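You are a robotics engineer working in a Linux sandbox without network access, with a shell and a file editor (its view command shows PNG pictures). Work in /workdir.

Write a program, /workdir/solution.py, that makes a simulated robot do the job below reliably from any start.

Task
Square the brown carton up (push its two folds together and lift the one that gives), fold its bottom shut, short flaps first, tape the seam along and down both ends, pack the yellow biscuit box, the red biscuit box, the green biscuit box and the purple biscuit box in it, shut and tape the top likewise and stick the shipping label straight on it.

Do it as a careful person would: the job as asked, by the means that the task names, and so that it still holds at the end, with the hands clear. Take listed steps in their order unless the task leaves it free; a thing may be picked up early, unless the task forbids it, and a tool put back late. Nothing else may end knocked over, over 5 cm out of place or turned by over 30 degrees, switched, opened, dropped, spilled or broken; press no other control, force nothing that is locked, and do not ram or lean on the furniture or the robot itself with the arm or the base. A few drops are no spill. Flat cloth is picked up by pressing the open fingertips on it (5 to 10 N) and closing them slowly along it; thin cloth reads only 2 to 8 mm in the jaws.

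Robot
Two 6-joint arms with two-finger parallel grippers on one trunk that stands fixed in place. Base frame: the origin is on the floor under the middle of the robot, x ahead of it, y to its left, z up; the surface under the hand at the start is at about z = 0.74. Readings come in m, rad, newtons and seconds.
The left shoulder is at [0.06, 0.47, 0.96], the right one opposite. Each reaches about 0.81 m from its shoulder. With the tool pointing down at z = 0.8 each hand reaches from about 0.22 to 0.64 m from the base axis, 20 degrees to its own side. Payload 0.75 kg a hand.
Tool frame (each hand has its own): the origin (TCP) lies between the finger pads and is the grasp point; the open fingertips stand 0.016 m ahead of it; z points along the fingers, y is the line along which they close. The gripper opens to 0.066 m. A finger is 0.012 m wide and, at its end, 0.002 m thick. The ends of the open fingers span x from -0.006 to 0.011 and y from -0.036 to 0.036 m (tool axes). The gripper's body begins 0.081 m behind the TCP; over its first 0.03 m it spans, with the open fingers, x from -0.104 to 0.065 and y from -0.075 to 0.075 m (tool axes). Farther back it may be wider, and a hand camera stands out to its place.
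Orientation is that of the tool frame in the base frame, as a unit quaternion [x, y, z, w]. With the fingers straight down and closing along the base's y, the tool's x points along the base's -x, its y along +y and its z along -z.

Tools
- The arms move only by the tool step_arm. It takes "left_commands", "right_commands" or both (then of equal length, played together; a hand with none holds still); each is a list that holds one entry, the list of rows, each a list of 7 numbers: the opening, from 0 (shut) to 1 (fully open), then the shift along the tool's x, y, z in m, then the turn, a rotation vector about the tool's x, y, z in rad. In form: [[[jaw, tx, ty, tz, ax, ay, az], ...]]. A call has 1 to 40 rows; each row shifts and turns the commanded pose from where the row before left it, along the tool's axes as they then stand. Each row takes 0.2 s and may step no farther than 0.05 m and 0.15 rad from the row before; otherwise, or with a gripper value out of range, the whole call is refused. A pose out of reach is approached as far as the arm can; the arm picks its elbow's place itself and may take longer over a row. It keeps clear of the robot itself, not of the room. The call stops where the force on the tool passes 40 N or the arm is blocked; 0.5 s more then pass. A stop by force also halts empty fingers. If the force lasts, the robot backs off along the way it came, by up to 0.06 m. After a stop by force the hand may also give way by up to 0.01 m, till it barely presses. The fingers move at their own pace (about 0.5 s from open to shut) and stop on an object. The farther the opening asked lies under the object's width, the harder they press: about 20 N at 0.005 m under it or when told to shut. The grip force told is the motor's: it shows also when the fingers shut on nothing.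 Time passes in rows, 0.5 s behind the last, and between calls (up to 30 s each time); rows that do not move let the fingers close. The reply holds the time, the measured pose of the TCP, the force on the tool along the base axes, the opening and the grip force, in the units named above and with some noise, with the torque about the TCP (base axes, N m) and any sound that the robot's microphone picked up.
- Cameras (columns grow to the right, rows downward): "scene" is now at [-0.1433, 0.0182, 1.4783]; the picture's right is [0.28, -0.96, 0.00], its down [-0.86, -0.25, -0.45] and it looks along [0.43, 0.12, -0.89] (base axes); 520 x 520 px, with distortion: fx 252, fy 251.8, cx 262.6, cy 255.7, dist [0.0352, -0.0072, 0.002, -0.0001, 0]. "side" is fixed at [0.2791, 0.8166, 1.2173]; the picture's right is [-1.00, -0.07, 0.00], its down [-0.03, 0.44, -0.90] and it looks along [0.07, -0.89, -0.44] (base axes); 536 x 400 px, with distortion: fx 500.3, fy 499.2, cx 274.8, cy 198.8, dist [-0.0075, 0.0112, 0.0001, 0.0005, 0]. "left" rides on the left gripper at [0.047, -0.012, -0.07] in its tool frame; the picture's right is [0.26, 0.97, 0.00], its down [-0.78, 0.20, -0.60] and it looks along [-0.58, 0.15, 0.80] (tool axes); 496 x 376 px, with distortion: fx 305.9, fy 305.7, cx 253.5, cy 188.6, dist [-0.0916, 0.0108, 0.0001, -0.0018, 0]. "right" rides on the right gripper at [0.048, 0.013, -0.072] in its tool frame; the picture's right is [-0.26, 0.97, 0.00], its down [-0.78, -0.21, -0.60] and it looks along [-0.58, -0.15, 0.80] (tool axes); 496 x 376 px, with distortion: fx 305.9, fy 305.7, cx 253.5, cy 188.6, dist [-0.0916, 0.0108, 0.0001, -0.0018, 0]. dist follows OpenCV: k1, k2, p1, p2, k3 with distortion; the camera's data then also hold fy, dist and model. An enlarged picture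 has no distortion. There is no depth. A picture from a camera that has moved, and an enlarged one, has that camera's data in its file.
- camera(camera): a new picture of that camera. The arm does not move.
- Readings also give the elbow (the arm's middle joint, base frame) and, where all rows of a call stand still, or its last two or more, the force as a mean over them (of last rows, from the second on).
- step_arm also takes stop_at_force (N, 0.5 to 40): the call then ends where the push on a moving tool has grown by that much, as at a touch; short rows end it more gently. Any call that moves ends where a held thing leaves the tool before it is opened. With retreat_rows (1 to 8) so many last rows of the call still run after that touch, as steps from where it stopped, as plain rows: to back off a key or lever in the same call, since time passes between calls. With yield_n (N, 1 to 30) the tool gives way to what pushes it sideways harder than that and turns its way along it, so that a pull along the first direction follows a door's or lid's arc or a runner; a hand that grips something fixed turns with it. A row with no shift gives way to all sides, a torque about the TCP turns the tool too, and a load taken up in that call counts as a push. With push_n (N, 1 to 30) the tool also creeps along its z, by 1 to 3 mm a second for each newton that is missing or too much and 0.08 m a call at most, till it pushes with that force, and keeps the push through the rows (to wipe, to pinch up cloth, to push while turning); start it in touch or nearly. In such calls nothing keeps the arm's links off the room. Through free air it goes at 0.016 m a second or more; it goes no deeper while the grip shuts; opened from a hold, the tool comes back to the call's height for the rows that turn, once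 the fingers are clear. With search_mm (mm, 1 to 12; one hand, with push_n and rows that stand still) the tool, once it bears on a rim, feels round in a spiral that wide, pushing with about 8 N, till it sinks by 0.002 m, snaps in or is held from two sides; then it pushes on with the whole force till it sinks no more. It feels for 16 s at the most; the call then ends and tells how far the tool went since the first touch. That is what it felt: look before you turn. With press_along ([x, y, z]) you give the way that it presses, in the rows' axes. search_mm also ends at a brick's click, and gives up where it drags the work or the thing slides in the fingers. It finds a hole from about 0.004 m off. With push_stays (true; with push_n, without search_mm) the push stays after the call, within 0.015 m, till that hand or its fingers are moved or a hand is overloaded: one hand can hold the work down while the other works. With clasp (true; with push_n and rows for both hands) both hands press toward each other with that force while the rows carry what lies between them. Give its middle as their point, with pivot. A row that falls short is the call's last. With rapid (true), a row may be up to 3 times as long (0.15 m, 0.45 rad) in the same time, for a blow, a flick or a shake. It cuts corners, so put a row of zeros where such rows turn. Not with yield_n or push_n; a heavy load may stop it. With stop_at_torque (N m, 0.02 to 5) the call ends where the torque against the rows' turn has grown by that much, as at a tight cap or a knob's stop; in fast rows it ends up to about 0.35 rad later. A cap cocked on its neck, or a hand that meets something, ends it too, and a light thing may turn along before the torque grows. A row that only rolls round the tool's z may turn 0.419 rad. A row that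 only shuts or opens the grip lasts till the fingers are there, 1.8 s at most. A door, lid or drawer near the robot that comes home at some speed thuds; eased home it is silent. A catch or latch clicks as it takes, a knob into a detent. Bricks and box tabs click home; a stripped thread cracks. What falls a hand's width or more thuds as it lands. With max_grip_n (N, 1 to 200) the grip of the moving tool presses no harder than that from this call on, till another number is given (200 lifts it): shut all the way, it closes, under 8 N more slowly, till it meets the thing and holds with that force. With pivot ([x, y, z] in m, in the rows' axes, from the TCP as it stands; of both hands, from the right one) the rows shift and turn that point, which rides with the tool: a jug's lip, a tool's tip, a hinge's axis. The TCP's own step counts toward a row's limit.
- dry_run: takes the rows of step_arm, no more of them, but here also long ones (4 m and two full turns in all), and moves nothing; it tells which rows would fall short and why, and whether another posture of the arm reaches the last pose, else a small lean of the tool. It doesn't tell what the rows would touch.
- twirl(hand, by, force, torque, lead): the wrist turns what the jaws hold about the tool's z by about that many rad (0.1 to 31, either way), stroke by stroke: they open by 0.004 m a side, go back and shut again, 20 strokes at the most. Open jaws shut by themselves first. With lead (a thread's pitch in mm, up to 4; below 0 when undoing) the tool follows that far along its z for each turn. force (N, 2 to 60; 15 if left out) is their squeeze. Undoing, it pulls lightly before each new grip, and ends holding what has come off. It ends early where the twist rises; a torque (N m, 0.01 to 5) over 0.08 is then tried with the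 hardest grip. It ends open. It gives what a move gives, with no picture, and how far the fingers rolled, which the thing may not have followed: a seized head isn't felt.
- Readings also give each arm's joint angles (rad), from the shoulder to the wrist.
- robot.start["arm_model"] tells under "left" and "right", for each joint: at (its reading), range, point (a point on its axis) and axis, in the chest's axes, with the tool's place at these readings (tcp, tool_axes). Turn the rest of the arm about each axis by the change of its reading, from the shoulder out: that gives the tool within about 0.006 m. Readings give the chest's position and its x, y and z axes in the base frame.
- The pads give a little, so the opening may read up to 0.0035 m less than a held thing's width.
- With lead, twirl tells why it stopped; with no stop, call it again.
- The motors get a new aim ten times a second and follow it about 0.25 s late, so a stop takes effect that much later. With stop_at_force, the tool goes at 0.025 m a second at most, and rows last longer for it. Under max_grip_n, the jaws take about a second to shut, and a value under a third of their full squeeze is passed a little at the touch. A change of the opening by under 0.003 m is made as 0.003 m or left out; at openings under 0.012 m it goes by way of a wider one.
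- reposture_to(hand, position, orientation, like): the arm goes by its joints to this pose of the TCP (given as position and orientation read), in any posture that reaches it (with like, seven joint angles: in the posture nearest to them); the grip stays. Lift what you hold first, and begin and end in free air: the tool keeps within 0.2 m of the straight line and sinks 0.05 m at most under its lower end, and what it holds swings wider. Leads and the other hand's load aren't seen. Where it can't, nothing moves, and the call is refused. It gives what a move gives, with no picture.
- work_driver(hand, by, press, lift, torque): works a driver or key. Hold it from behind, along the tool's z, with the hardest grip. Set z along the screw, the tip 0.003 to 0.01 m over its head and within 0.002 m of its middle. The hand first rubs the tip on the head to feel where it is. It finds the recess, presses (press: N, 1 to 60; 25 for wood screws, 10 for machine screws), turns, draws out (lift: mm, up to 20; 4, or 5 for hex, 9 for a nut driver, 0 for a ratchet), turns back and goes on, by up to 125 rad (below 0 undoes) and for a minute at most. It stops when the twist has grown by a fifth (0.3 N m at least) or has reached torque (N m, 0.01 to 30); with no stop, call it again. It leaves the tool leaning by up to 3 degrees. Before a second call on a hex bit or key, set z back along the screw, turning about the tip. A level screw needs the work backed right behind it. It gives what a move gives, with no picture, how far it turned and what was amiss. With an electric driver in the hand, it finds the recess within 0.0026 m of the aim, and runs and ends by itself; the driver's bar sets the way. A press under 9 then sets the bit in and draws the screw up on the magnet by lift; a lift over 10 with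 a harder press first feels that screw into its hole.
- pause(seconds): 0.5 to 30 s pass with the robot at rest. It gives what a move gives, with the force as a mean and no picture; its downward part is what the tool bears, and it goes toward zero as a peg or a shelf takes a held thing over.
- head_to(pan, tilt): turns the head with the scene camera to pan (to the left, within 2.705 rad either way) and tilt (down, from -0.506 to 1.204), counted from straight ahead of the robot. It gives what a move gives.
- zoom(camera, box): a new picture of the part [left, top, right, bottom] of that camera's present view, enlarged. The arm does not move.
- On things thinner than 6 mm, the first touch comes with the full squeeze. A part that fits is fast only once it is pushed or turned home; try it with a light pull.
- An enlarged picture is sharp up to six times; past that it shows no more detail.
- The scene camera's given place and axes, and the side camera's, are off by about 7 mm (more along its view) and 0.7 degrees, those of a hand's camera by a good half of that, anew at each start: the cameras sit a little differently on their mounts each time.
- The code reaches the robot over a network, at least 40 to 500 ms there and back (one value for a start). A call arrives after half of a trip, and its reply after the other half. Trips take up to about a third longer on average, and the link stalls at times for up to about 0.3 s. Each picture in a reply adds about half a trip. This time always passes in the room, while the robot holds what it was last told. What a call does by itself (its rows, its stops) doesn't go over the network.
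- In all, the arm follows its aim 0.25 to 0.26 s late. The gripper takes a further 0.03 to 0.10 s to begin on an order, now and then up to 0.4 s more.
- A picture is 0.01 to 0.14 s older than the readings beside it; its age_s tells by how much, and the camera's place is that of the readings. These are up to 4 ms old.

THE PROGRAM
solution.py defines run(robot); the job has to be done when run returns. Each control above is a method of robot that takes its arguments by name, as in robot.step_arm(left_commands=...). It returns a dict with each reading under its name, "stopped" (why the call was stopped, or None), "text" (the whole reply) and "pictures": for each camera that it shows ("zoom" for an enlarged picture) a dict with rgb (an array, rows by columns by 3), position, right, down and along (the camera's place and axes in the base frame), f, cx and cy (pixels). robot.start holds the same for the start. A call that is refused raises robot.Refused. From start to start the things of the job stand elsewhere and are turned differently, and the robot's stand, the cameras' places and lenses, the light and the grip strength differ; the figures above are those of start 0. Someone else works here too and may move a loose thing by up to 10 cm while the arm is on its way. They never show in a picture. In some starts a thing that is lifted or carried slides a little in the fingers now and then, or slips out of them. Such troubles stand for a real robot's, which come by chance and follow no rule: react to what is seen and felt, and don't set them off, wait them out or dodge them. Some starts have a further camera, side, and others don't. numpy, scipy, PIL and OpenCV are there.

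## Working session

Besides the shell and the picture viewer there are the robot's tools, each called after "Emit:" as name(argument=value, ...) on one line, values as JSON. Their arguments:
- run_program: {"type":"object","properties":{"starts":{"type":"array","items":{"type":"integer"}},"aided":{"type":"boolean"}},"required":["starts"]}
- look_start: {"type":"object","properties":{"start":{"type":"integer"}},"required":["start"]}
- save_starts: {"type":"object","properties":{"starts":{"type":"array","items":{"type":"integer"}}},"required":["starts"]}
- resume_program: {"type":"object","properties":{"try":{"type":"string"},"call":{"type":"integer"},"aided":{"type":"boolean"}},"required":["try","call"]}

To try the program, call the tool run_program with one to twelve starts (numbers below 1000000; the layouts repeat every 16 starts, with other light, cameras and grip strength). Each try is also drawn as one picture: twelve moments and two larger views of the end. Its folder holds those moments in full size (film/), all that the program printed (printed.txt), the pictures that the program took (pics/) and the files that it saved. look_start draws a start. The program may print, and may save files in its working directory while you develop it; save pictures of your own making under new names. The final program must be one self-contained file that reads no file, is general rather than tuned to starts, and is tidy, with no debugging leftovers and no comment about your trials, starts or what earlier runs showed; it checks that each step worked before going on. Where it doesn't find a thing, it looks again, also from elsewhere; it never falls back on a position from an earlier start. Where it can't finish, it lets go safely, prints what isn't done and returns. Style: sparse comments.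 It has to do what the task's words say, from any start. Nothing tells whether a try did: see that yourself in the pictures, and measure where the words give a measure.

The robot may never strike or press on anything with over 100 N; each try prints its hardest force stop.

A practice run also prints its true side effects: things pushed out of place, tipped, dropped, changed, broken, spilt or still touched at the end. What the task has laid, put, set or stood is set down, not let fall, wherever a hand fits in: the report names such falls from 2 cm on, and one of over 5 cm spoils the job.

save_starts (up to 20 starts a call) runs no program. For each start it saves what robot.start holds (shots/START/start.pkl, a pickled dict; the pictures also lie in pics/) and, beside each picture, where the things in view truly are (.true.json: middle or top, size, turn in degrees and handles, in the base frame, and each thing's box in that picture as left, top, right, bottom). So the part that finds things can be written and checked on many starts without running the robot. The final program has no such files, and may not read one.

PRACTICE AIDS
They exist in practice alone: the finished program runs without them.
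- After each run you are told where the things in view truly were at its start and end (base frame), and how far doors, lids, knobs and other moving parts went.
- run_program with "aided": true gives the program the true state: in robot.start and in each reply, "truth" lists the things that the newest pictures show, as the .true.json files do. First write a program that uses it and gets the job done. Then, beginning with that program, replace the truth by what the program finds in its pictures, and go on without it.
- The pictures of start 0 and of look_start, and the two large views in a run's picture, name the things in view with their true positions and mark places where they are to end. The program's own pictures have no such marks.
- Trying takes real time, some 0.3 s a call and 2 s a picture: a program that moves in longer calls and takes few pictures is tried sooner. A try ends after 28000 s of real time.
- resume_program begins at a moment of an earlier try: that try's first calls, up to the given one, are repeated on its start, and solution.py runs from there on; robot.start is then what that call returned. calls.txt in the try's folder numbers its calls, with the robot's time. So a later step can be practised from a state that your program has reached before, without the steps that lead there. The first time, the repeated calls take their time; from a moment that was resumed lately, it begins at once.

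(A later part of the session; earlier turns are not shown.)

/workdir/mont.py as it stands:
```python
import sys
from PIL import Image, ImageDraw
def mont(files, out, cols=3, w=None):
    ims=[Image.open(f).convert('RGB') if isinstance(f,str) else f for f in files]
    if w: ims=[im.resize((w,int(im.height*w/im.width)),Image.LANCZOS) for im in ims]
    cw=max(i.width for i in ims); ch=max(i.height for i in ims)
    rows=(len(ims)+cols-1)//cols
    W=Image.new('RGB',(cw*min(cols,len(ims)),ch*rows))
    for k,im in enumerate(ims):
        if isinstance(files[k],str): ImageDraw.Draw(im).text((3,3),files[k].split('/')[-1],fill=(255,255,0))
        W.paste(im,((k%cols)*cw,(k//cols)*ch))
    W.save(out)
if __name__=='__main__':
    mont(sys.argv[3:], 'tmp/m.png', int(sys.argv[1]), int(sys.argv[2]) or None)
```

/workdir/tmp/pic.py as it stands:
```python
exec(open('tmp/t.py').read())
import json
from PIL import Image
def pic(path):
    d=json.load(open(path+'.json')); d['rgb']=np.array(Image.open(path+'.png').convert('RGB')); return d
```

View /workdir/tmp/m.png

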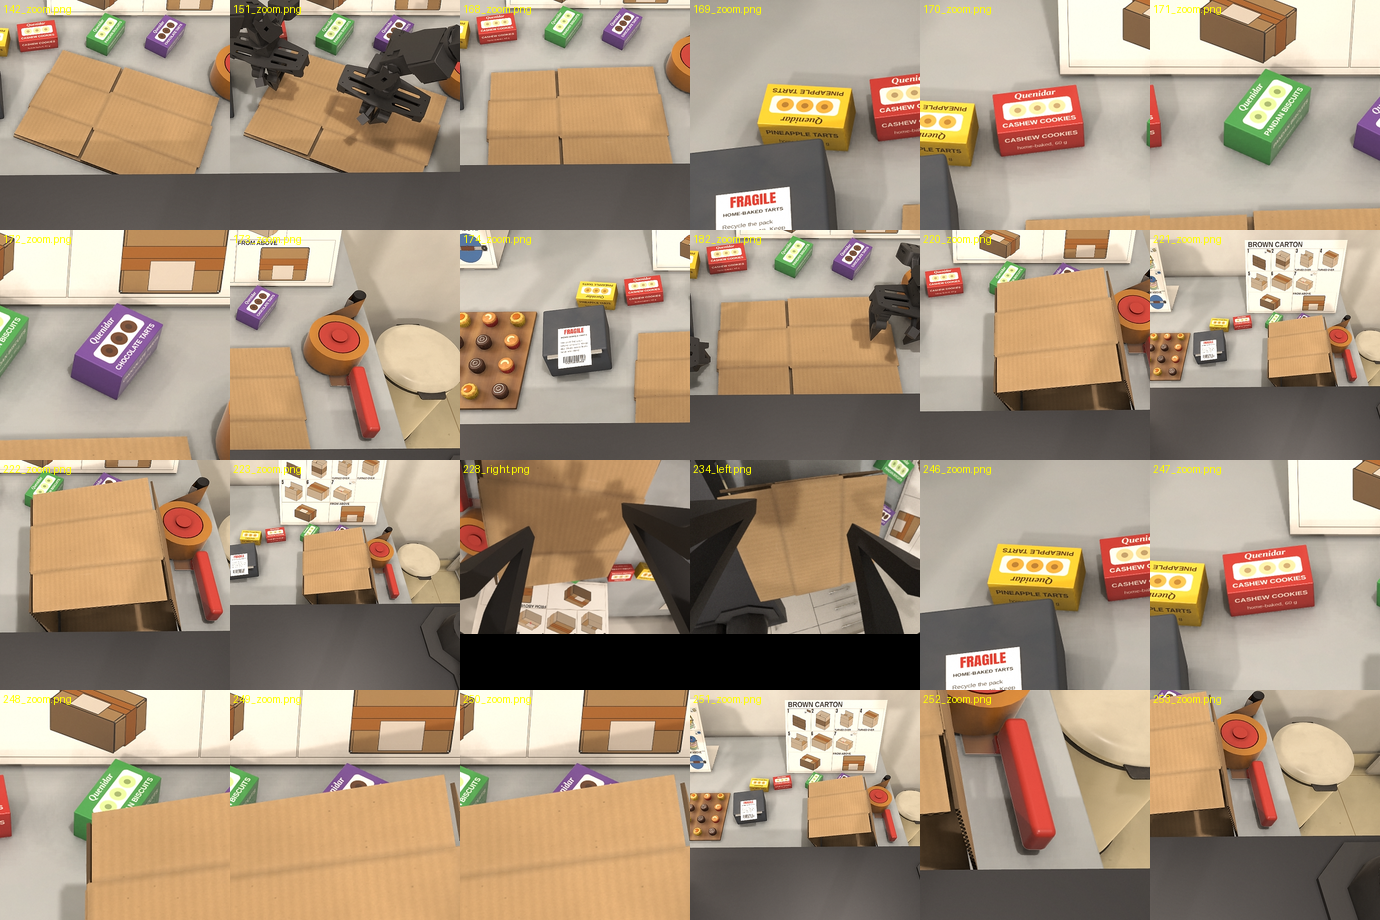

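View /workdir/tmp/sheet143.png

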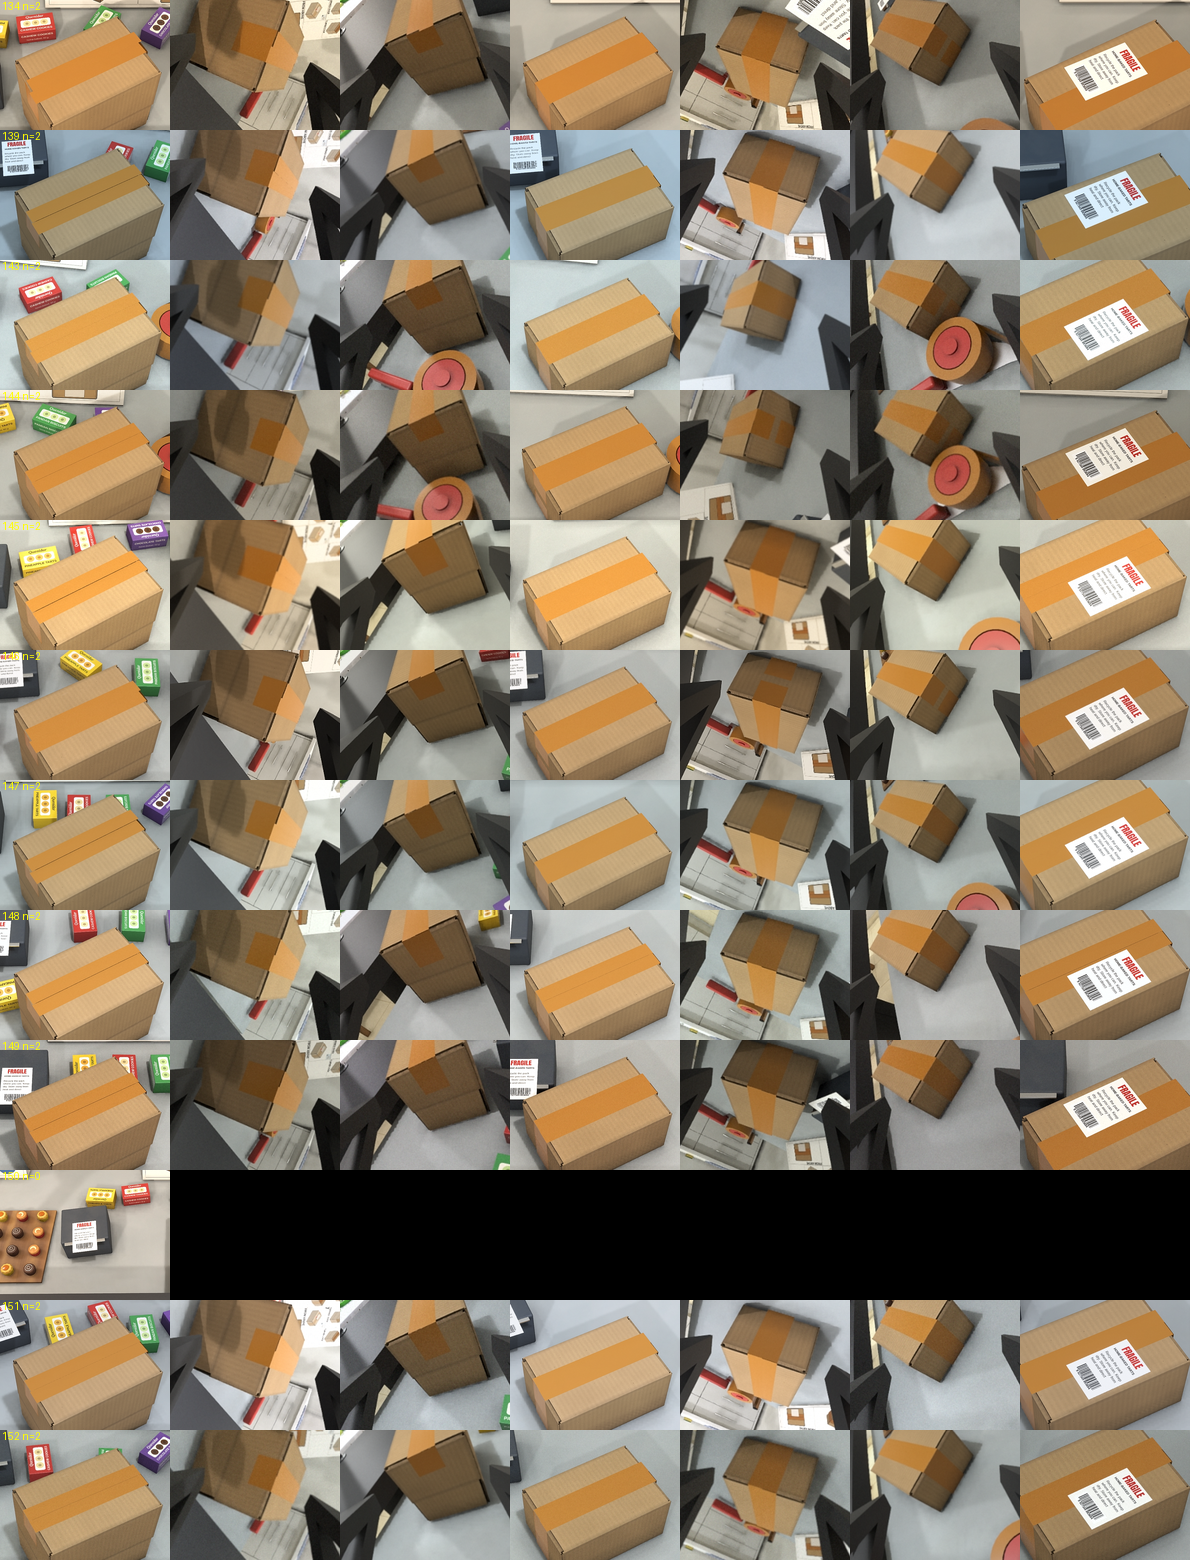

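```bash
cd /workdir && cmp solution.py tmp/final_143.py && echo same && wc -l solution.py && grep -n "def square" -A 110 solution.py | head -220
```

```text
same
2504 solution.py
1490:    def square(self, F, start, travel, x, forward):
1491-        """Push the two folds together, lift the right one and take the end walls well past upright; it moves right by travel."""
1492-        rig, table, shut = self.rig, {1: 0.0, -1: 0.0}, start < 10
1493-        # A corner of a leaning fingertip can wedge in the crease; rolling the hand twists it out.
1494-        roll = min(1.5 * forward, 30)
1495-        # The left fingertip jams if it slides on the table, so the carton comes to it and only later moves right.
1496-        aside, still = 0.012 * shut, max(start, 20)
1497-
1498-        def fold(s, angle, tilt=0.0, back=0.0, up=0.0, roll=0.0):
1499-            moved = (travel * cos(start) + aside) * (1 - cos(np.clip(angle, still, 90)) / cos(still)) - aside
1500-            y, z = s * back - LONG - moved, table[s] + up + 0.003
1501-            if s > 0:
1502-                R = leaning(max(34, angle - tilt - 45), forward) @ turn(Z, roll)
1503-                return F @ tip_at([x, y + 2 * LONG * cos(tilt), z + 2 * LONG * sin(tilt) - (0.003 if angle < 30 else 0.0015)], R, -0.0015)
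1504-            p = [0, y - 2 * WIDE * cos(angle - tilt), z + 2 * WIDE * sin(angle - tilt) + self.notch]
1505-            return F @ tip_at(p, leaning(-max(14, tilt + 8)), -0.033)
1506-
1507-        def tips():
1508-            return np.array([at(inv(F) @ rig.pose(hand), [0, side, TIP]) for hand, side in zip(HANDS, (-0.0015, -0.033))])
1509-
1510-        def diagonal(angle):
1511-            return 2 * np.array([0, LONG + WIDE * cos(angle), -WIDE * sin(angle)])
1512-
1513-        def beside(s, angle, up):
1514-            return fold(s, angle, 0, 0.012 - s * aside, up)
1515-
1516-        def press(angle, tilt, force, up=0.0):
1517-            """Returns by how much the fingertips are nearer to each other than the folds should be."""
1518-            along, down = F[:3, :3] @ turn(X, tilt) @ unit(diagonal(angle)), Z * (tilt > 0)
1519-            push = {"left": -force * along - down - np.interp(angle, (13, 30), (5, 0)) * Z, "right": force * along - down}
1520-            rig.move(fold(1, angle, tilt), fold(-1, angle, tilt, 0, up), speed=0.05, push=push)
1521-            return np.linalg.norm(diagonal(angle)) - np.linalg.norm(np.subtract(*tips()))
1522-
1523-        def withdraw(*way):
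1524-            self.both(fold, *way, speed=0.04, push=squeeze(F, 0))
1525-            self.both(fold, (way[-1][0], 0, 0.04, 0.05), speed=0.1)
1526-            rig.park()
1527-
1528-        def give_up():
1529-            """The left fingertip may be wedged in its fold; it twists out while the right one holds the carton down."""
1530-            press(start, 0, 3)
1531-            rig.move(push=squeeze(F, 0))
1532-            pin = F @ tip_at([0, -0.2, table[-1] + 0.008], leaning(-6), -0.033)
1533-            rig.go("right", [fold(-1, start, 0, 0.012), fold(-1, start, 0, 0.012, 0.025), shifted(pin, 0.03 * Z), pin], speed=0.06)
1534-            rig.go("right", push=-12 * Z, rest=1)
1535-            others = [block for name, block in rig.room.items() if name != "carton"]
1536-            twist = max(30, -30, 15, 0, key=lambda a: gap(hand_points(fold(1, start, 0, 0.02, 0, a), 0), others, False, 0.012))
1537-            rig.go("left", [fold(1, start, 0, back, 0, twist) for back in (0.002, 0.02)], speed=0.03, rest=1)
1538-            self.lift_off("right")
1539-            withdraw((start, 0, 0.02, 0.04))
1540-
1541-        length = 0.191 + 0.134 * cos(start) + aside
1542-        rig.fits(part(F, [0, aside / 2 - WIDE * cos(start), 0.005], [0.227, length, 0.01]))
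1543-        rig.move(jaw={"left": 0, "right": 1})
1544-        self.enter_both(beside, (start, 0.1), (start, 0))
1545-        self.both(beside, (start, 0.018), speed=0.08, rest=1)
1546-        rig.settle(*HANDS, within=0.002)
1547-        self.sight.confirm("carton")
1548-        trim = 0.0
1549-        if shut:
1550-            rig.move(beside(1, 0, 0.008), beside(-1, 0, 0.003), speed=0.03, rest=1)
1551-            rig.feel(*HANDS)
1552-            table = dict(zip(table, tips()[:, 2]))
1553-            self.both(beside, (start, 0.004), (start, 0), speed=0.03, push={"left": -3 * Z}, rest=1)
1554-            for back in (0.02, 0.017, 0.014, 0.008, 0.002):
1555-                rig.go("right", fold(-1, start, 0, back, trim), speed=0.03, rest=1)
1556-                trim += 0.8 * np.clip(rig.lag("right")[2] - trim, -0.003, 0.003)
1557-        else:
1558-            rig.place(beside(1, start, 0), beside(-1, start, 0), speed=0.03)
1559-        play = press(start, 0, 5, trim)
1560-        for stage in [stage for stage in SQUARING if stage[0] > start + 1]:
1561-            ahead = press(*stage) - play
1562-            if shut and 30 <= stage[0] <= 60 and not -0.55 * (0.334 - np.linalg.norm(diagonal(stage[0]))) < ahead < 0.015:
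1563-                self.notch = np.clip(self.notch - 0.0013 * np.sign(ahead), -0.002, 0.002)
1564-                give_up()
1565-                raise Failed("the carton did not open")
1566-        rig.pause(6)
1567-        for stage in ((120, 21, 4), (105, 11, 2), (90, 3, 0)):
1568-            press(*stage)
1569-        rig.fits(part(F, [0, -travel * cos(start), 0.07], [0.227, 0.21, 0.14]))
1570-        withdraw((88, 0, 0.002, 0.002, roll), (82, 0, 0.006, 0.002, roll), (78, 0, 0.03, 0.002))
1571-        return F @ frame(None, [0, -travel * cos(start), 0])
1572-
1573-    def stand(self, K, C, pitch=41):
1574-        """Take the lying carton by the short flaps at its near end and stand it with that end up."""
1575-        rig = self.rig
1576-        end = C @ frame(np.column_stack([Y, X, -Z]), [0, 0, -WALL / 2])
1577-        R = aim([0, -cos(pitch), sin(pitch)], X)
1578-        R = R if R[1, 0] < 0 else R @ turn(Z, 180)
1579-
1580-        def carton(share, up):
1581-            T = blend(K, end, share)
1582-            if up:
1583-                T[2, 3] = TABLE + up + (end[2, 3] - TABLE) * sin(90 * share) + 0.07 * cos(90 * share) + 0.02 * sin(180 * share)
1584-            return T
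1585-
1586-        def pinch(s, share, back=0.0, up=0.0):
1587-            return carton(share, up) @ tip_at(np.array([s * (LONG + 0.0015), 0.0022 * (pitch - 36), -0.094]) - back * R[:, 2], R)
1588-
1589-        way = [(v, 0, 0.012) for v in np.linspace(0, 1, 12)] + [(1,)]
1590-        self.jaws(0.7, rest=0)
1591-        self.enter_both(pinch, (0, 0.06, 0.07), (0, 0.042), (0,), *way)
1592-        self.sight.confirm("carton")
1593-        self.both(pinch, (0, 0.042), rest=1)
1594-        rig.settle(*HANDS, within=0.002)
1595-        self.both(pinch, (0,), speed=0.06, rest=1)
1596-        self.pinch_both()
1597-        for share in np.linspace(0, 1, 6):
1598-            rig.fits(part(carton(share, 0.012), [0, 0, (end[2, 3] - TABLE - 0.1135) / 2], [0.206, 0.14, end[2, 3] - TABLE + 0.1135]))
1599-        self.both(pinch, *way[:-1], speed=0.1)
1600-        self.both(pinch, (1,), speed=0.03, rest=1)
--
2188:    def square_up(self):
2189-        def open_up(job, F):
2190-            usual = np.clip(F[1, 3] + 0.1, 0.02, 0.12)
2191-            ways = ranked(lambda travel, hand: abs(travel - usual) + abs(hand[0]) + 0.002 * hand[1], (0.03, 0.06, 0.09, 0.12),
2192-                          ((0, 0), (-0.025, 0), (-0.025, 15), (-0.025, 21), (-0.025, 27), (-0.035, 27), (-0.03, 30)))
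2193-            job.C = job.perform(Job.square, [(F, angle, travel, *hand) for travel, hand in ways])
2194-
2195-        def bring(job, goal):
2196-            xs = [x for x in (0, 0.03, 0.06, 0.09) if at(F, [x, -WIDE, 0])[0] > 0.26]
2197-            job.perform(Job.drag, [(F, goal, x, bulge) for bulge in (0, 0.015, 0.03, -0.015) for x in xs])
2198-            job.rig.park()
2199-
2200-        def rehearse(job, goal):
2201-            open_up(job, goal)
2202-            if apart(goal, F) > 0.01:
2203-                bring(job, goal)
2204-            job.bottom_up()
2205-
2206-        F, angle = self.sight.unsquared(self.C)
2207-        if angle < 10:
2208-            goals = [flat(x, round(F[1, 3], 2) + dy, TABLE, yaw)
2209-                     for x, dy, yaw in product((0.335, 0.32, 0.35, 0.308), steps(-0.06, 0.13, 0.01), (0, -6))]
2210-            goals.sort(key=lambda T: apart(T, F) + 2 * abs(T[0, 3] - 0.335) + 0.004 * abs(yaw_of(T)))
2211-            goal, = self.plan(rehearse, [(T,) for T in [F] * bool(abs(yaw_of(F)) < 9 and 0.3 < F[0, 3] < 0.36) + goals])
2212-            for _ in range(3):
2213-                if apart(goal, F) > 0.012 or apart(goal, F) > 0.003 and self.rating(rehearse, (F,)) < 0.35:
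2214-                    bring(self, goal)
2215-                    F, angle = self.sight.unsquared(goal)
2216-                    self.watch()
2217-        self.C = F
2218-        if angle < 74:
2219-            open_up(self, F)
2220-            self.C, angle = self.sight.unsquared(self.C, 85)
2221-        if angle < 74:
2222-            raise Failed("the carton did not stay open")
2223-
2224-    def stand_up(self, bottom, places, then=None):
2225-        """Stand the lying carton at the first place that leaves room for what follows."""
2226-        def stand(job, C, pitch):
2227-            job.next = C
2228-            job.stand(lying_frame(F, angle), C, pitch)
2229-            job.look(C, OPEN)
2230-
2231-        def rehearse(job, C, pitch):
2232-            stand(job, C, pitch)
2233-            if then:
2234-                then(job)
2235-
2236-        if self.next is not None and self.sight.has_become(standing_parts(self.next)):
2237-            self.look(self.next, OPEN)
2238-        else:
2239-            F, angle = self.sight.lying(self.C, 85, bottom)
2240-            stand(self, *self.plan(rehearse, [(C, pitch) for C in places for pitch in (41, 35)]))
2241-
2242-    def bottom_up(self):
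2243-        places = ranked(lambda x, y: abs(x - 0.305) + abs(y + 0.025), (0.29, 0.305, 0.32), steps(-0.085, 0.02, 0.015))
2244-        self.stand_up(OPEN, [flat(x, y, UPSIDE_DOWN, 0) for x, y in places])
2245-
2246-    def fold(self):
2247-        """Fold the upper flaps, short ones first, and leave the carton where it can be taped."""
2248-        def bend_at(job, middle):
2249-            job.long_flaps(C, bent, middle, middle)
2250-
2251-        def fold_long(job, D):
2252-            job.perform(Job.long_flaps, [(C, bent, D, D), (C, bent, middle, D)])
2253-            job.rig.park()
2254-            job.look(D, AJAR)
2255-
2256-        def rehearse(job, D):
2257-            job.C = D
2258-            job.tape_here()
2259-            fold_long(job, D)
2260-
2261-        far, _, near, _ = self.flaps
2262-        self.look(None, self.flaps, (far, 85, near, 85), (0, 85, 0, 85), (FLARED[0], 85, 0, 85), AJAR)
2263-        for _ in range(4):
2264-            if self.creased and min(self.flaps[1::2]) > 76:
2265-                break
2266-            C, free = self.C, self.short_flaps(self.C)
2267-            self.rig.park()
2268-            self.look(None, (far, 85, near, 85), (far, 0, near, 85), (far, 85, near, 0))
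2269-            self.creased = free and apart(C, self.C) < 0.035
2270-        else:
2271-            raise Failed("the short flaps spring back")
2272-        C, bent = self.C, {s: max(angle, -50) * (abs(angle) > 8) for s, angle in zip((-1, 1), self.flaps[::2])}
2273-        middle, = self.plan(bend_at, taping_places(C, steps(0.29, 0.41, 0.03), steps(-0.1, 0.1, 0.025), (30, 20, 5, -8)))
2274-        fold_long(self, *self.plan(rehearse, taping_places(C)[:30]))
2275-        if min(self.flaps[::2]) < 28:
2276-            raise Failed("the long flaps did not fold")
2277-
2278-    def shift(self, D):
2279-        self.perform(Job.slide, [(self.C, D, pitch) for pitch in (9, 20, 30)])
2280-        self.rig.park()
2281-        self.look(D)
2282-
2283-    def tape(self):
2284-        def rehearse(job, D):
2285-            job.shift(D)
2286-            job.tape_here()
2287-
2288-        self.look(None, self.flaps, AJAR, (70, 85, 70, 85))
2289-        if self.rating(Job.tape_here, ()) < 0.1:
2290-            self.shift(*self.plan(rehearse, taping_places(self.C)[:30]))
2291-        self.tape_here()
2292-
2293-    def tape_here(self):
2294-        def press_and_tack(job, pitch, yaw):
2295-            job.press_shut(C, pitch, yaw)
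```

```bash
cd /workdir && ls -dt */ | head; ls -dt tries/* 2>/dev/null | head -15; cat S
```

```text
tmp/
runs/
src/
shots/
pics/
start0/
#!/bin/bash
# ./S RUN : short summary of a run's logs
cd /workdir; for d in $(ls -d runs/$1_start* | sort -t t -k3 -n); do echo "== ${d#*_start}: $(tail -1 $d/printed.txt | cut -c1-90) | $(grep '^##' $d/log.txt | tail -1 | cut -c4-90)"; grep "^!!\|  aside\|snap, rip\|tape [0-9]" $d/log.txt | cut -c1-${W:-170} | head -${N:-8}; done
```

```bash
cd /workdir && ls runs/143_start150 runs/143_start150/film runs/143_start150/pics | head -90; cat runs/143_start150/printed.txt | cut -c1-300; cut -c1-170 runs/143_start150/calls.txt | tail -90
```

```text
runs/143_start150:
calls.txt
film
film.png
pics
printed.txt
solution.py

runs/143_start150/film:
00_0s.png
01_20s.png
02_46s.png
03_77s.png
04_101s.png
05_132s.png
06_197s.png
07_246s.png
08_307s.png
09_383s.png
10_514s.png
11_613s.png

runs/143_start150/pics:
000_left.json
000_left.png
000_right.json
000_right.png
000_scene.json
000_scene.png
000_side.json
000_side.png
006_scene.json
006_scene.png
007_zoom.json
007_zoom.png
008_zoom.json
008_zoom.png
009_zoom.json
009_zoom.png
010_zoom.json
010_zoom.png
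011_zoom.json
011_zoom.png
012_zoom.json
012_zoom.png
013_zoom.json
013_zoom.png
014_zoom.json
014_zoom.png
015_zoom.json
015_zoom.png
016_zoom.json
016_zoom.png
017_zoom.json
017_zoom.png
019_zoom.json
019_zoom.png
020_zoom.json
020_zoom.png
021_zoom.json
021_zoom.png
022_zoom.json
022_zoom.png
023_zoom.json
023_zoom.png
024_zoom.json
024_zoom.png
026_zoom.json
026_zoom.png
027_zoom.json
027_zoom.png
028_zoom.json
028_zoom.png
029_zoom.json
029_zoom.png
030_zoom.json
030_zoom.png
034_left.json
034_left.png
038_left.json
038_left.png
041_left.json
041_left.png
045_left.json
045_left.png
048_left.json
048_left.png
052_left.json
052_left.png
055_left.json
While squaring the carton: the carton did not stay open.
While squaring the carton: the hands have no room for it.
While squaring the carton: the hands have no room for it.
While squaring the carton: the hands have no room for it.
While squaring the carton: the hands have no room for it.
Stopped because the hands have no room for it. Not done: squaring the carton, standing it bottom up, folding the bottom, taping the bottom, tipping it over, standing it top up, opening it wide, packing the boxes, folding the top, taping the top, sticking the label on.
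222 388.1 s step_arm
223 388.2 s camera
224 392.6 s step_arm
225 394.6 s zoom
226 394.9 s zoom
227 396.2 s pause
228 424.6 s step_arm
229 425.9 s step_arm
230 427.1 s step_arm
231 428.7 s step_arm
232 430.1 s step_arm
233 431.8 s step_arm
234 433.2 s step_arm
235 434.6 s step_arm
236 436.1 s step_arm
237 436.2 s zoom
238 436.4 s zoom
239 436.7 s zoom
240 436.9 s zoom
241 437.2 s zoom
242 437.9 s zoom
243 439.6 s zoom
244 443.8 s zoom
245 445.0 s step_arm
246 449.4 s step_arm
247 450.6 s step_arm
248 450.7 s camera
249 455.1 s step_arm
250 457.4 s zoom
251 457.6 s zoom
252 458.9 s pause
253 484.7 s step_arm
254 485.9 s step_arm
255 487.1 s step_arm
256 488.7 s step_arm
257 490.1 s step_arm
258 491.8 s step_arm
259 493.2 s step_arm
260 494.8 s step_arm
261 496.3 s step_arm
262 496.4 s zoom
263 496.6 s zoom
264 496.9 s zoom
265 497.1 s zoom
266 497.4 s zoom
267 498.0 s zoom
268 499.7 s zoom
269 502.9 s zoom
270 504.1 s step_arm
271 508.5 s step_arm
272 509.8 s step_arm
273 509.9 s camera
274 514.3 s step_arm
275 516.7 s zoom
276 517.0 s zoom
277 518.2 s pause
278 541.2 s step_arm
279 542.4 s step_arm
280 543.6 s step_arm
281 545.3 s step_arm
282 546.7 s step_arm
283 548.3 s step_arm
284 549.7 s step_arm
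285 551.2 s step_arm
286 552.7 s step_arm
287 552.8 s zoom
288 553.1 s zoom
289 553.3 s zoom
290 553.6 s zoom
291 553.8 s zoom
292 554.7 s zoom
293 556.6 s zoom
294 561.3 s zoom
295 562.4 s step_arm
296 566.7 s step_arm
297 567.9 s step_arm
298 568.0 s camera
299 572.4 s step_arm
300 574.3 s zoom
301 574.6 s zoom
302 575.9 s pause
303 601.5 s step_arm
304 602.7 s step_arm
305 603.9 s step_arm
306 605.6 s step_arm
307 607.0 s step_arm
308 608.6 s step_arm
309 610.0 s step_arm
310 611.5 s step_arm
311 612.9 s step_arm
```

```bash
cd /workdir && cat tmp/rp.py; grep -n "def fits" -A 22 solution.py; grep -n "^SQUARING" -A 4 solution.py; grep -n "def unsquared" -A 45 solution.py
```

```text
exec(open('tmp/pic.py').read())
import glob, os
class Tape:
    """replays pictures of a run"""
    def __init__(s, run):
        s.dir=f'runs/{run}/pics/'; s.files=sorted(f[:-4] for f in glob.glob(s.dir+'*.png')); s.k=0; s.hold=None
        s.start={'pictures':{h:pic(s.dir+'000_'+h) for h in ('left','right','scene')}}
        s.files=[f for f in s.files if not os.path.basename(f).startswith('000')]
    def head_to(s,**k): pass
    def nxt(s,kind):
        if s.hold: return pic(s.hold)
        while not s.files[s.k].endswith(kind): s.k+=1
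        s.k+=1; return pic(s.files[s.k-1])
    def camera(s,camera): return {'pictures':{camera:s.nxt(camera)}}
    def zoom(s,**k): return {'pictures':{'zoom':s.nxt('zoom')}}
def sight_of(run):
    s=Sight.__new__(Sight); s.robot=t=Tape(run); s.grey={}; s.seen={}; s.last={}
    s.screens=lambda *b:[DECK,PLATE[0]]
    sc=[f for f in t.files if f.endswith('scene')]
    t.k=t.files.index(sc[-1]) if len(sc)==1 else 0
    s.align_head(); return s
def view_of(s,n): return View(pic(s.robot.dir+f'{n:03d}_zoom'),s.fix,s.grey['scene'])
def draw(v,parts,out):
    im=np.clip(v.rgb*110,0,255).astype(np.uint8).copy()
    for u,w in v.outline(parts,[DECK,PLATE[0]])[2]: cv2.circle(im,(int(round(u)),int(round(w))),1,(0,255,255),-1)
    cv2.imwrite(out,im[...,::-1])
386:    def fits(self, block):
387-        """Announce where the carton is about to be."""
388-        self.room["carton"] = block
389-
390-    def blocks(self, hand):
391-        """The room that a hand takes up, with its forearm and its load."""
392-        arm = self.arms[hand]
393-        return [*carried(arm.goal, HAND + self.load[hand]), forearm(hand, arm.q)]
394-
395-    def halted(self, hands):
396-        """Why the last call did not end as planned, or None."""
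397-        short = [h for h in hands if f"{h} hand out of reach" in self.reply["text"]]
398-        return self.reply["stopped"] or (f"the {short[0]} hand fell short" if short else None)
399-
400-    def rebase(self, *hands):
401-        """Make the measured poses the commanded ones, here as on the robot."""
402-        for h in hands:
403-            self.arms[h].rebase(self.pose(h), self.joints(h), self.told(h))
404-
405-    def settle(self, *hands, within=0.0012, tries=3):
406-        """In free air, trim the command until the hands stand where they were aimed."""
407-        for n in range(tries + 1):
408-            off = [h for h in hands if np.linalg.norm(self.lag(h)) > within]
--
599:    def fits(self, block):
600-        flat_lying = block.half[2] < 0.01
601-        self.clear(block.points(), "carton", 0.008, 0 if flat_lying else 0.014)
602-
603-    def play(self, steps, pushes):
604-        rows = list(zip(*steps.values()))
605-        for poses in rows:
606-            for hand, T in zip(steps, poses):
607-                arm = self.arms[hand]
608-                change = np.abs(T - arm.goal)
609-                if max(change[:, 3].max() / 0.01, change.max() / 0.08) > (1e-4 if poses is rows[-1] else 1):
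610-                    q = joints_for(hand, T, arm.q)
611-                    if slack(q) < 0 or np.abs(q - arm.q).max() > 0.7:
612-                        raise Failed(f"the {hand} hand cannot reach {np.round(T[:3, 3], 2)}")
613-                    self.rate(min(slack(q) / 0.05, (abs(q[4]) - 0.08) / 0.08), f"{hand} joints")
614-                    arm.goal, arm.q = T, q
615-                    self.inspect(hand)
616-        for hand in steps:
617-            if pushes[hand][-1].any():
618-                self.check_command(hand, yielding(hand, self.arms[hand].q, pushes[hand][-1]))
619-            self.arms[hand].push = pushes[hand][-1]
620-
621-    def check_command(self, hand, lead=0.0):
1271:SQUARING = ((6, 0, 8), (7.5, 0, 20), (13, 0, 19), (20, 0, 13), (30, 0.5, 12), (45, 1.3, 11), (60, 2, 9),
1272-            (75, 4, 8), (90, 8, 7), (105, 15, 6.5), (120, 25, 6), (137, 36, 6.5))
1273-# Ways to take a box: tilt, side tilt, yaw, offset along it and which end is which.
1274-PACKING = ranked(lambda tilt, side, yaw, offset, end: abs(tilt - 18) + 1.2 * abs(side) + 1.2 * abs(yaw) - 600 * offset,
1275-                 (18, 10, 25), (0, -8, 8, -15, 15), (0, -10, 10), (0.018, 0.011), (0, 180))
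1038:    def unsquared(self, F, angle=None):
1039-        """The lying carton, flat or opened by any angle."""
1040-        def elsewhere(view):
1041-            places = self.spots("carton", view, ["card"], TABLE + 0.008, (0.227, 0.334), range(-60, 61, 4), 2)
1042-            opened = [] if F is None else [(F[0, 3], F[1, 3] + dy, yaw_of(F), a)
1043-                                           for dy in steps(-0.12, 0.06, 0.03) for a in (20, 40, 60, 80)]
1044-            return [(x - WIDE * sin(yaw), y + WIDE * cos(yaw), yaw, 2) for x, y, yaw in places] + opened
1045-
1046-        guess = None if F is None else [*place_of(F), angle or 2]
1047-        F, (angle,) = self.carton(lying_parts, guess, (0.01, 0.01, 3, 8 if angle else 3), TABLE, elsewhere)
1048-        return F, max(2.0, angle - 2) if angle < 10 else angle
1049-
1050-    def lying(self, F, angle, bottom=OPEN, doubt=10):
1051-        """The lying carton: the middle of its lower wall, and the angle of its end walls."""
1052-        F, (angle,) = self.carton(lambda *p: lying_parts(*p, bottom), [*place_of(F), angle], (0.012, 0.012, 4, doubt), TABLE)
1053-        return F, angle
1054-
1055-    def standing(self, C, *flaps):
1056-        """The standing carton: the middle of its upper creases, and how far its upper flaps are folded, given guesses of that."""
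1057-        C, x = self.carton(lambda x, y, yaw, angle, *flaps: standing_parts(flat(x, y, C[2, 3], yaw), angle, flaps),
1058-                           [*place_of(C), 90, *flaps[0]], [0.012, 0.012, 4, 2] + [1 if flaps[-1] is SHUT else 8] * 4, C[2, 3],
1059-                           variants=lambda x: [x] + [[*x[:4], *other] for other in flaps[1:]])
1060-        return C, x[1:]
1061-
1062-    def biscuit(self, name, floor=TABLE):
1063-        """A biscuit box as a block, whichever face it rests on."""
1064-        def model(x, y, yaw, face):
1065-            size = BOX[[[0, 1, 2], [0, 2, 1], [1, 2, 0]][round(face)]]
1066-            return [Block(flat(x, y, floor + size[2] / 2, yaw), size, name)]
1067-
1068-        def elsewhere(view):
1069-            places = self.spots(name, view, [name], floor + 0.02, (0.085, 0.055), range(0, 180, 15))
1070-            return [(x, y, yaw + more, face) for x, y, yaw in places for more in (0, -30, 30, 90) for face in range(3)]
1071-
1072-        def faces(x):
1073-            return [(*x[:2], x[2] + more, face) for face in range(3) for more in (0, 90)]
1074-
1075-        self.find(name, model, self.last.get(name), (0.008, 0.008, 12, 0.001), 0.11, elsewhere, variants=faces)
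1076-        self.rig.room[name] = self.seen[name][0]
1077-        return self.seen[name][0]
1078-
1079-    def gun(self):
1080-        def lying(x, y, yaw):
1081-            return flat(x, y, GUN_HEIGHT, yaw) @ frame(None, -ROLL)
1082-
1083-        def elsewhere(view):
```

```bash
cd /workdir && python3 mont.py 3 1700 runs/143_start150/film/0[0-8]*.png; cut -c1-100 runs/143_start150/calls.txt | sed -n 60,200p | awk '{printf "%s:%s:%s  ", $1,$2,$4}'
```

```text
60:74.8:camera  61:76.6:step_arm  62:77.8:step_arm  63:77.9:camera  64:83.2:step_arm  65:87.4:step_arm  66:88.6:step_arm  67:88.7:camera  68:91.3:step_arm  69:92.6:step_arm  70:92.7:camera  71:94.9:step_arm  72:96.2:step_arm  73:96.3:camera  74:101.1:step_arm  75:102.3:step_arm  76:102.4:camera  77:104.4:step_arm  78:105.7:step_arm  79:105.8:camera  80:111.8:step_arm  81:113.0:step_arm  82:113.1:camera  83:114.8:step_arm  84:116.0:step_arm  85:116.1:camera  86:117.8:step_arm  87:119.0:step_arm  88:119.2:camera  89:120.6:step_arm  90:121.9:step_arm  91:122.0:camera  92:123.3:step_arm  93:124.5:step_arm  94:124.6:camera  95:128.2:step_arm  96:129.4:step_arm  97:129.6:camera  98:131.7:step_arm  99:132.9:step_arm  100:133.0:camera  101:136.8:step_arm  102:136.9:zoom  103:137.1:zoom  104:137.4:zoom  105:138.0:zoom  106:138.5:zoom  107:139.1:zoom  108:139.7:zoom  109:140.0:zoom  110:140.8:zoom  111:141.0:zoom  112:170.5:zoom  113:170.7:zoom  114:170.9:zoom  115:171.1:zoom  116:171.4:zoom  117:171.6:zoom  118:172.9:pause  119:186.0:pause  120:194.2:zoom  121:196.6:step_arm  122:201.3:step_arm  123:205.3:step_arm  124:207.0:step_arm  125:208.0:step_arm  126:209.0:step_arm  127:209.1:zoom  128:210.6:step_arm  129:211.6:step_arm  130:212.7:step_arm  131:213.7:step_arm  132:214.7:step_arm  133:215.9:step_arm  134:219.1:step_arm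  135:220.4:step_arm  136:221.4:step_arm  137:222.4:step_arm  138:223.6:step_arm  139:224.6:step_arm  140:229.0:step_arm  141:233.0:step_arm  142:233.1:zoom  143:233.5:zoom  144:233.8:zoom  145:234.0:zoom  146:234.2:zoom  147:234.5:zoom  148:234.7:zoom  149:236.0:pause  150:240.9:step_arm  151:246.3:step_arm  152:249.0:step_arm  153:251.0:step_arm  154:252.1:step_arm  155:252.2:zoom  156:254.3:step_arm  157:255.3:step_arm  158:256.3:step_arm  159:257.3:step_arm  160:258.3:step_arm  161:259.4:step_arm  162:261.2:step_arm  163:262.2:step_arm  164:263.3:step_arm  165:264.3:step_arm  166:265.6:step_arm  167:266.8:step_arm  168:267.8:step_arm  169:268.6:step_arm  170:270.0:step_arm  171:271.1:step_arm  172:272.3:step_arm  173:273.5:step_arm  174:274.7:step_arm  175:276.0:step_arm  176:277.2:step_arm  177:278.7:step_arm  178:280.2:step_arm  179:281.7:step_arm  180:283.1:step_arm  181:289.7:pause  182:291.6:step_arm  183:293.0:step_arm  184:294.2:step_arm  185:297.3:step_arm  186:298.5:step_arm  187:304.0:step_arm  188:306.8:step_arm  189:306.9:zoom  190:307.5:zoom  191:312.7:zoom  192:322.5:zoom  193:323.5:step_arm  194:327.2:step_arm  195:328.4:step_arm  196:328.5:camera  197:332.2:step_arm  198:343.3:step_arm  199:348.3:step_arm  200:349.5:step_arm  
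```

View /workdir/tmp/m.png

```text
read_image /workdir/tmp/m.png failed: ret.returncode=1, ret.stderr=b'convert: the picture is 5100x3186 pixels; each side may be at most 4096\n'
```

```bash
cd /workdir && python3 mont.py 2 800 runs/143_start150/film/0[0678]*.png; identify tmp/m.png
```

```text
bash: identify: command not found
```

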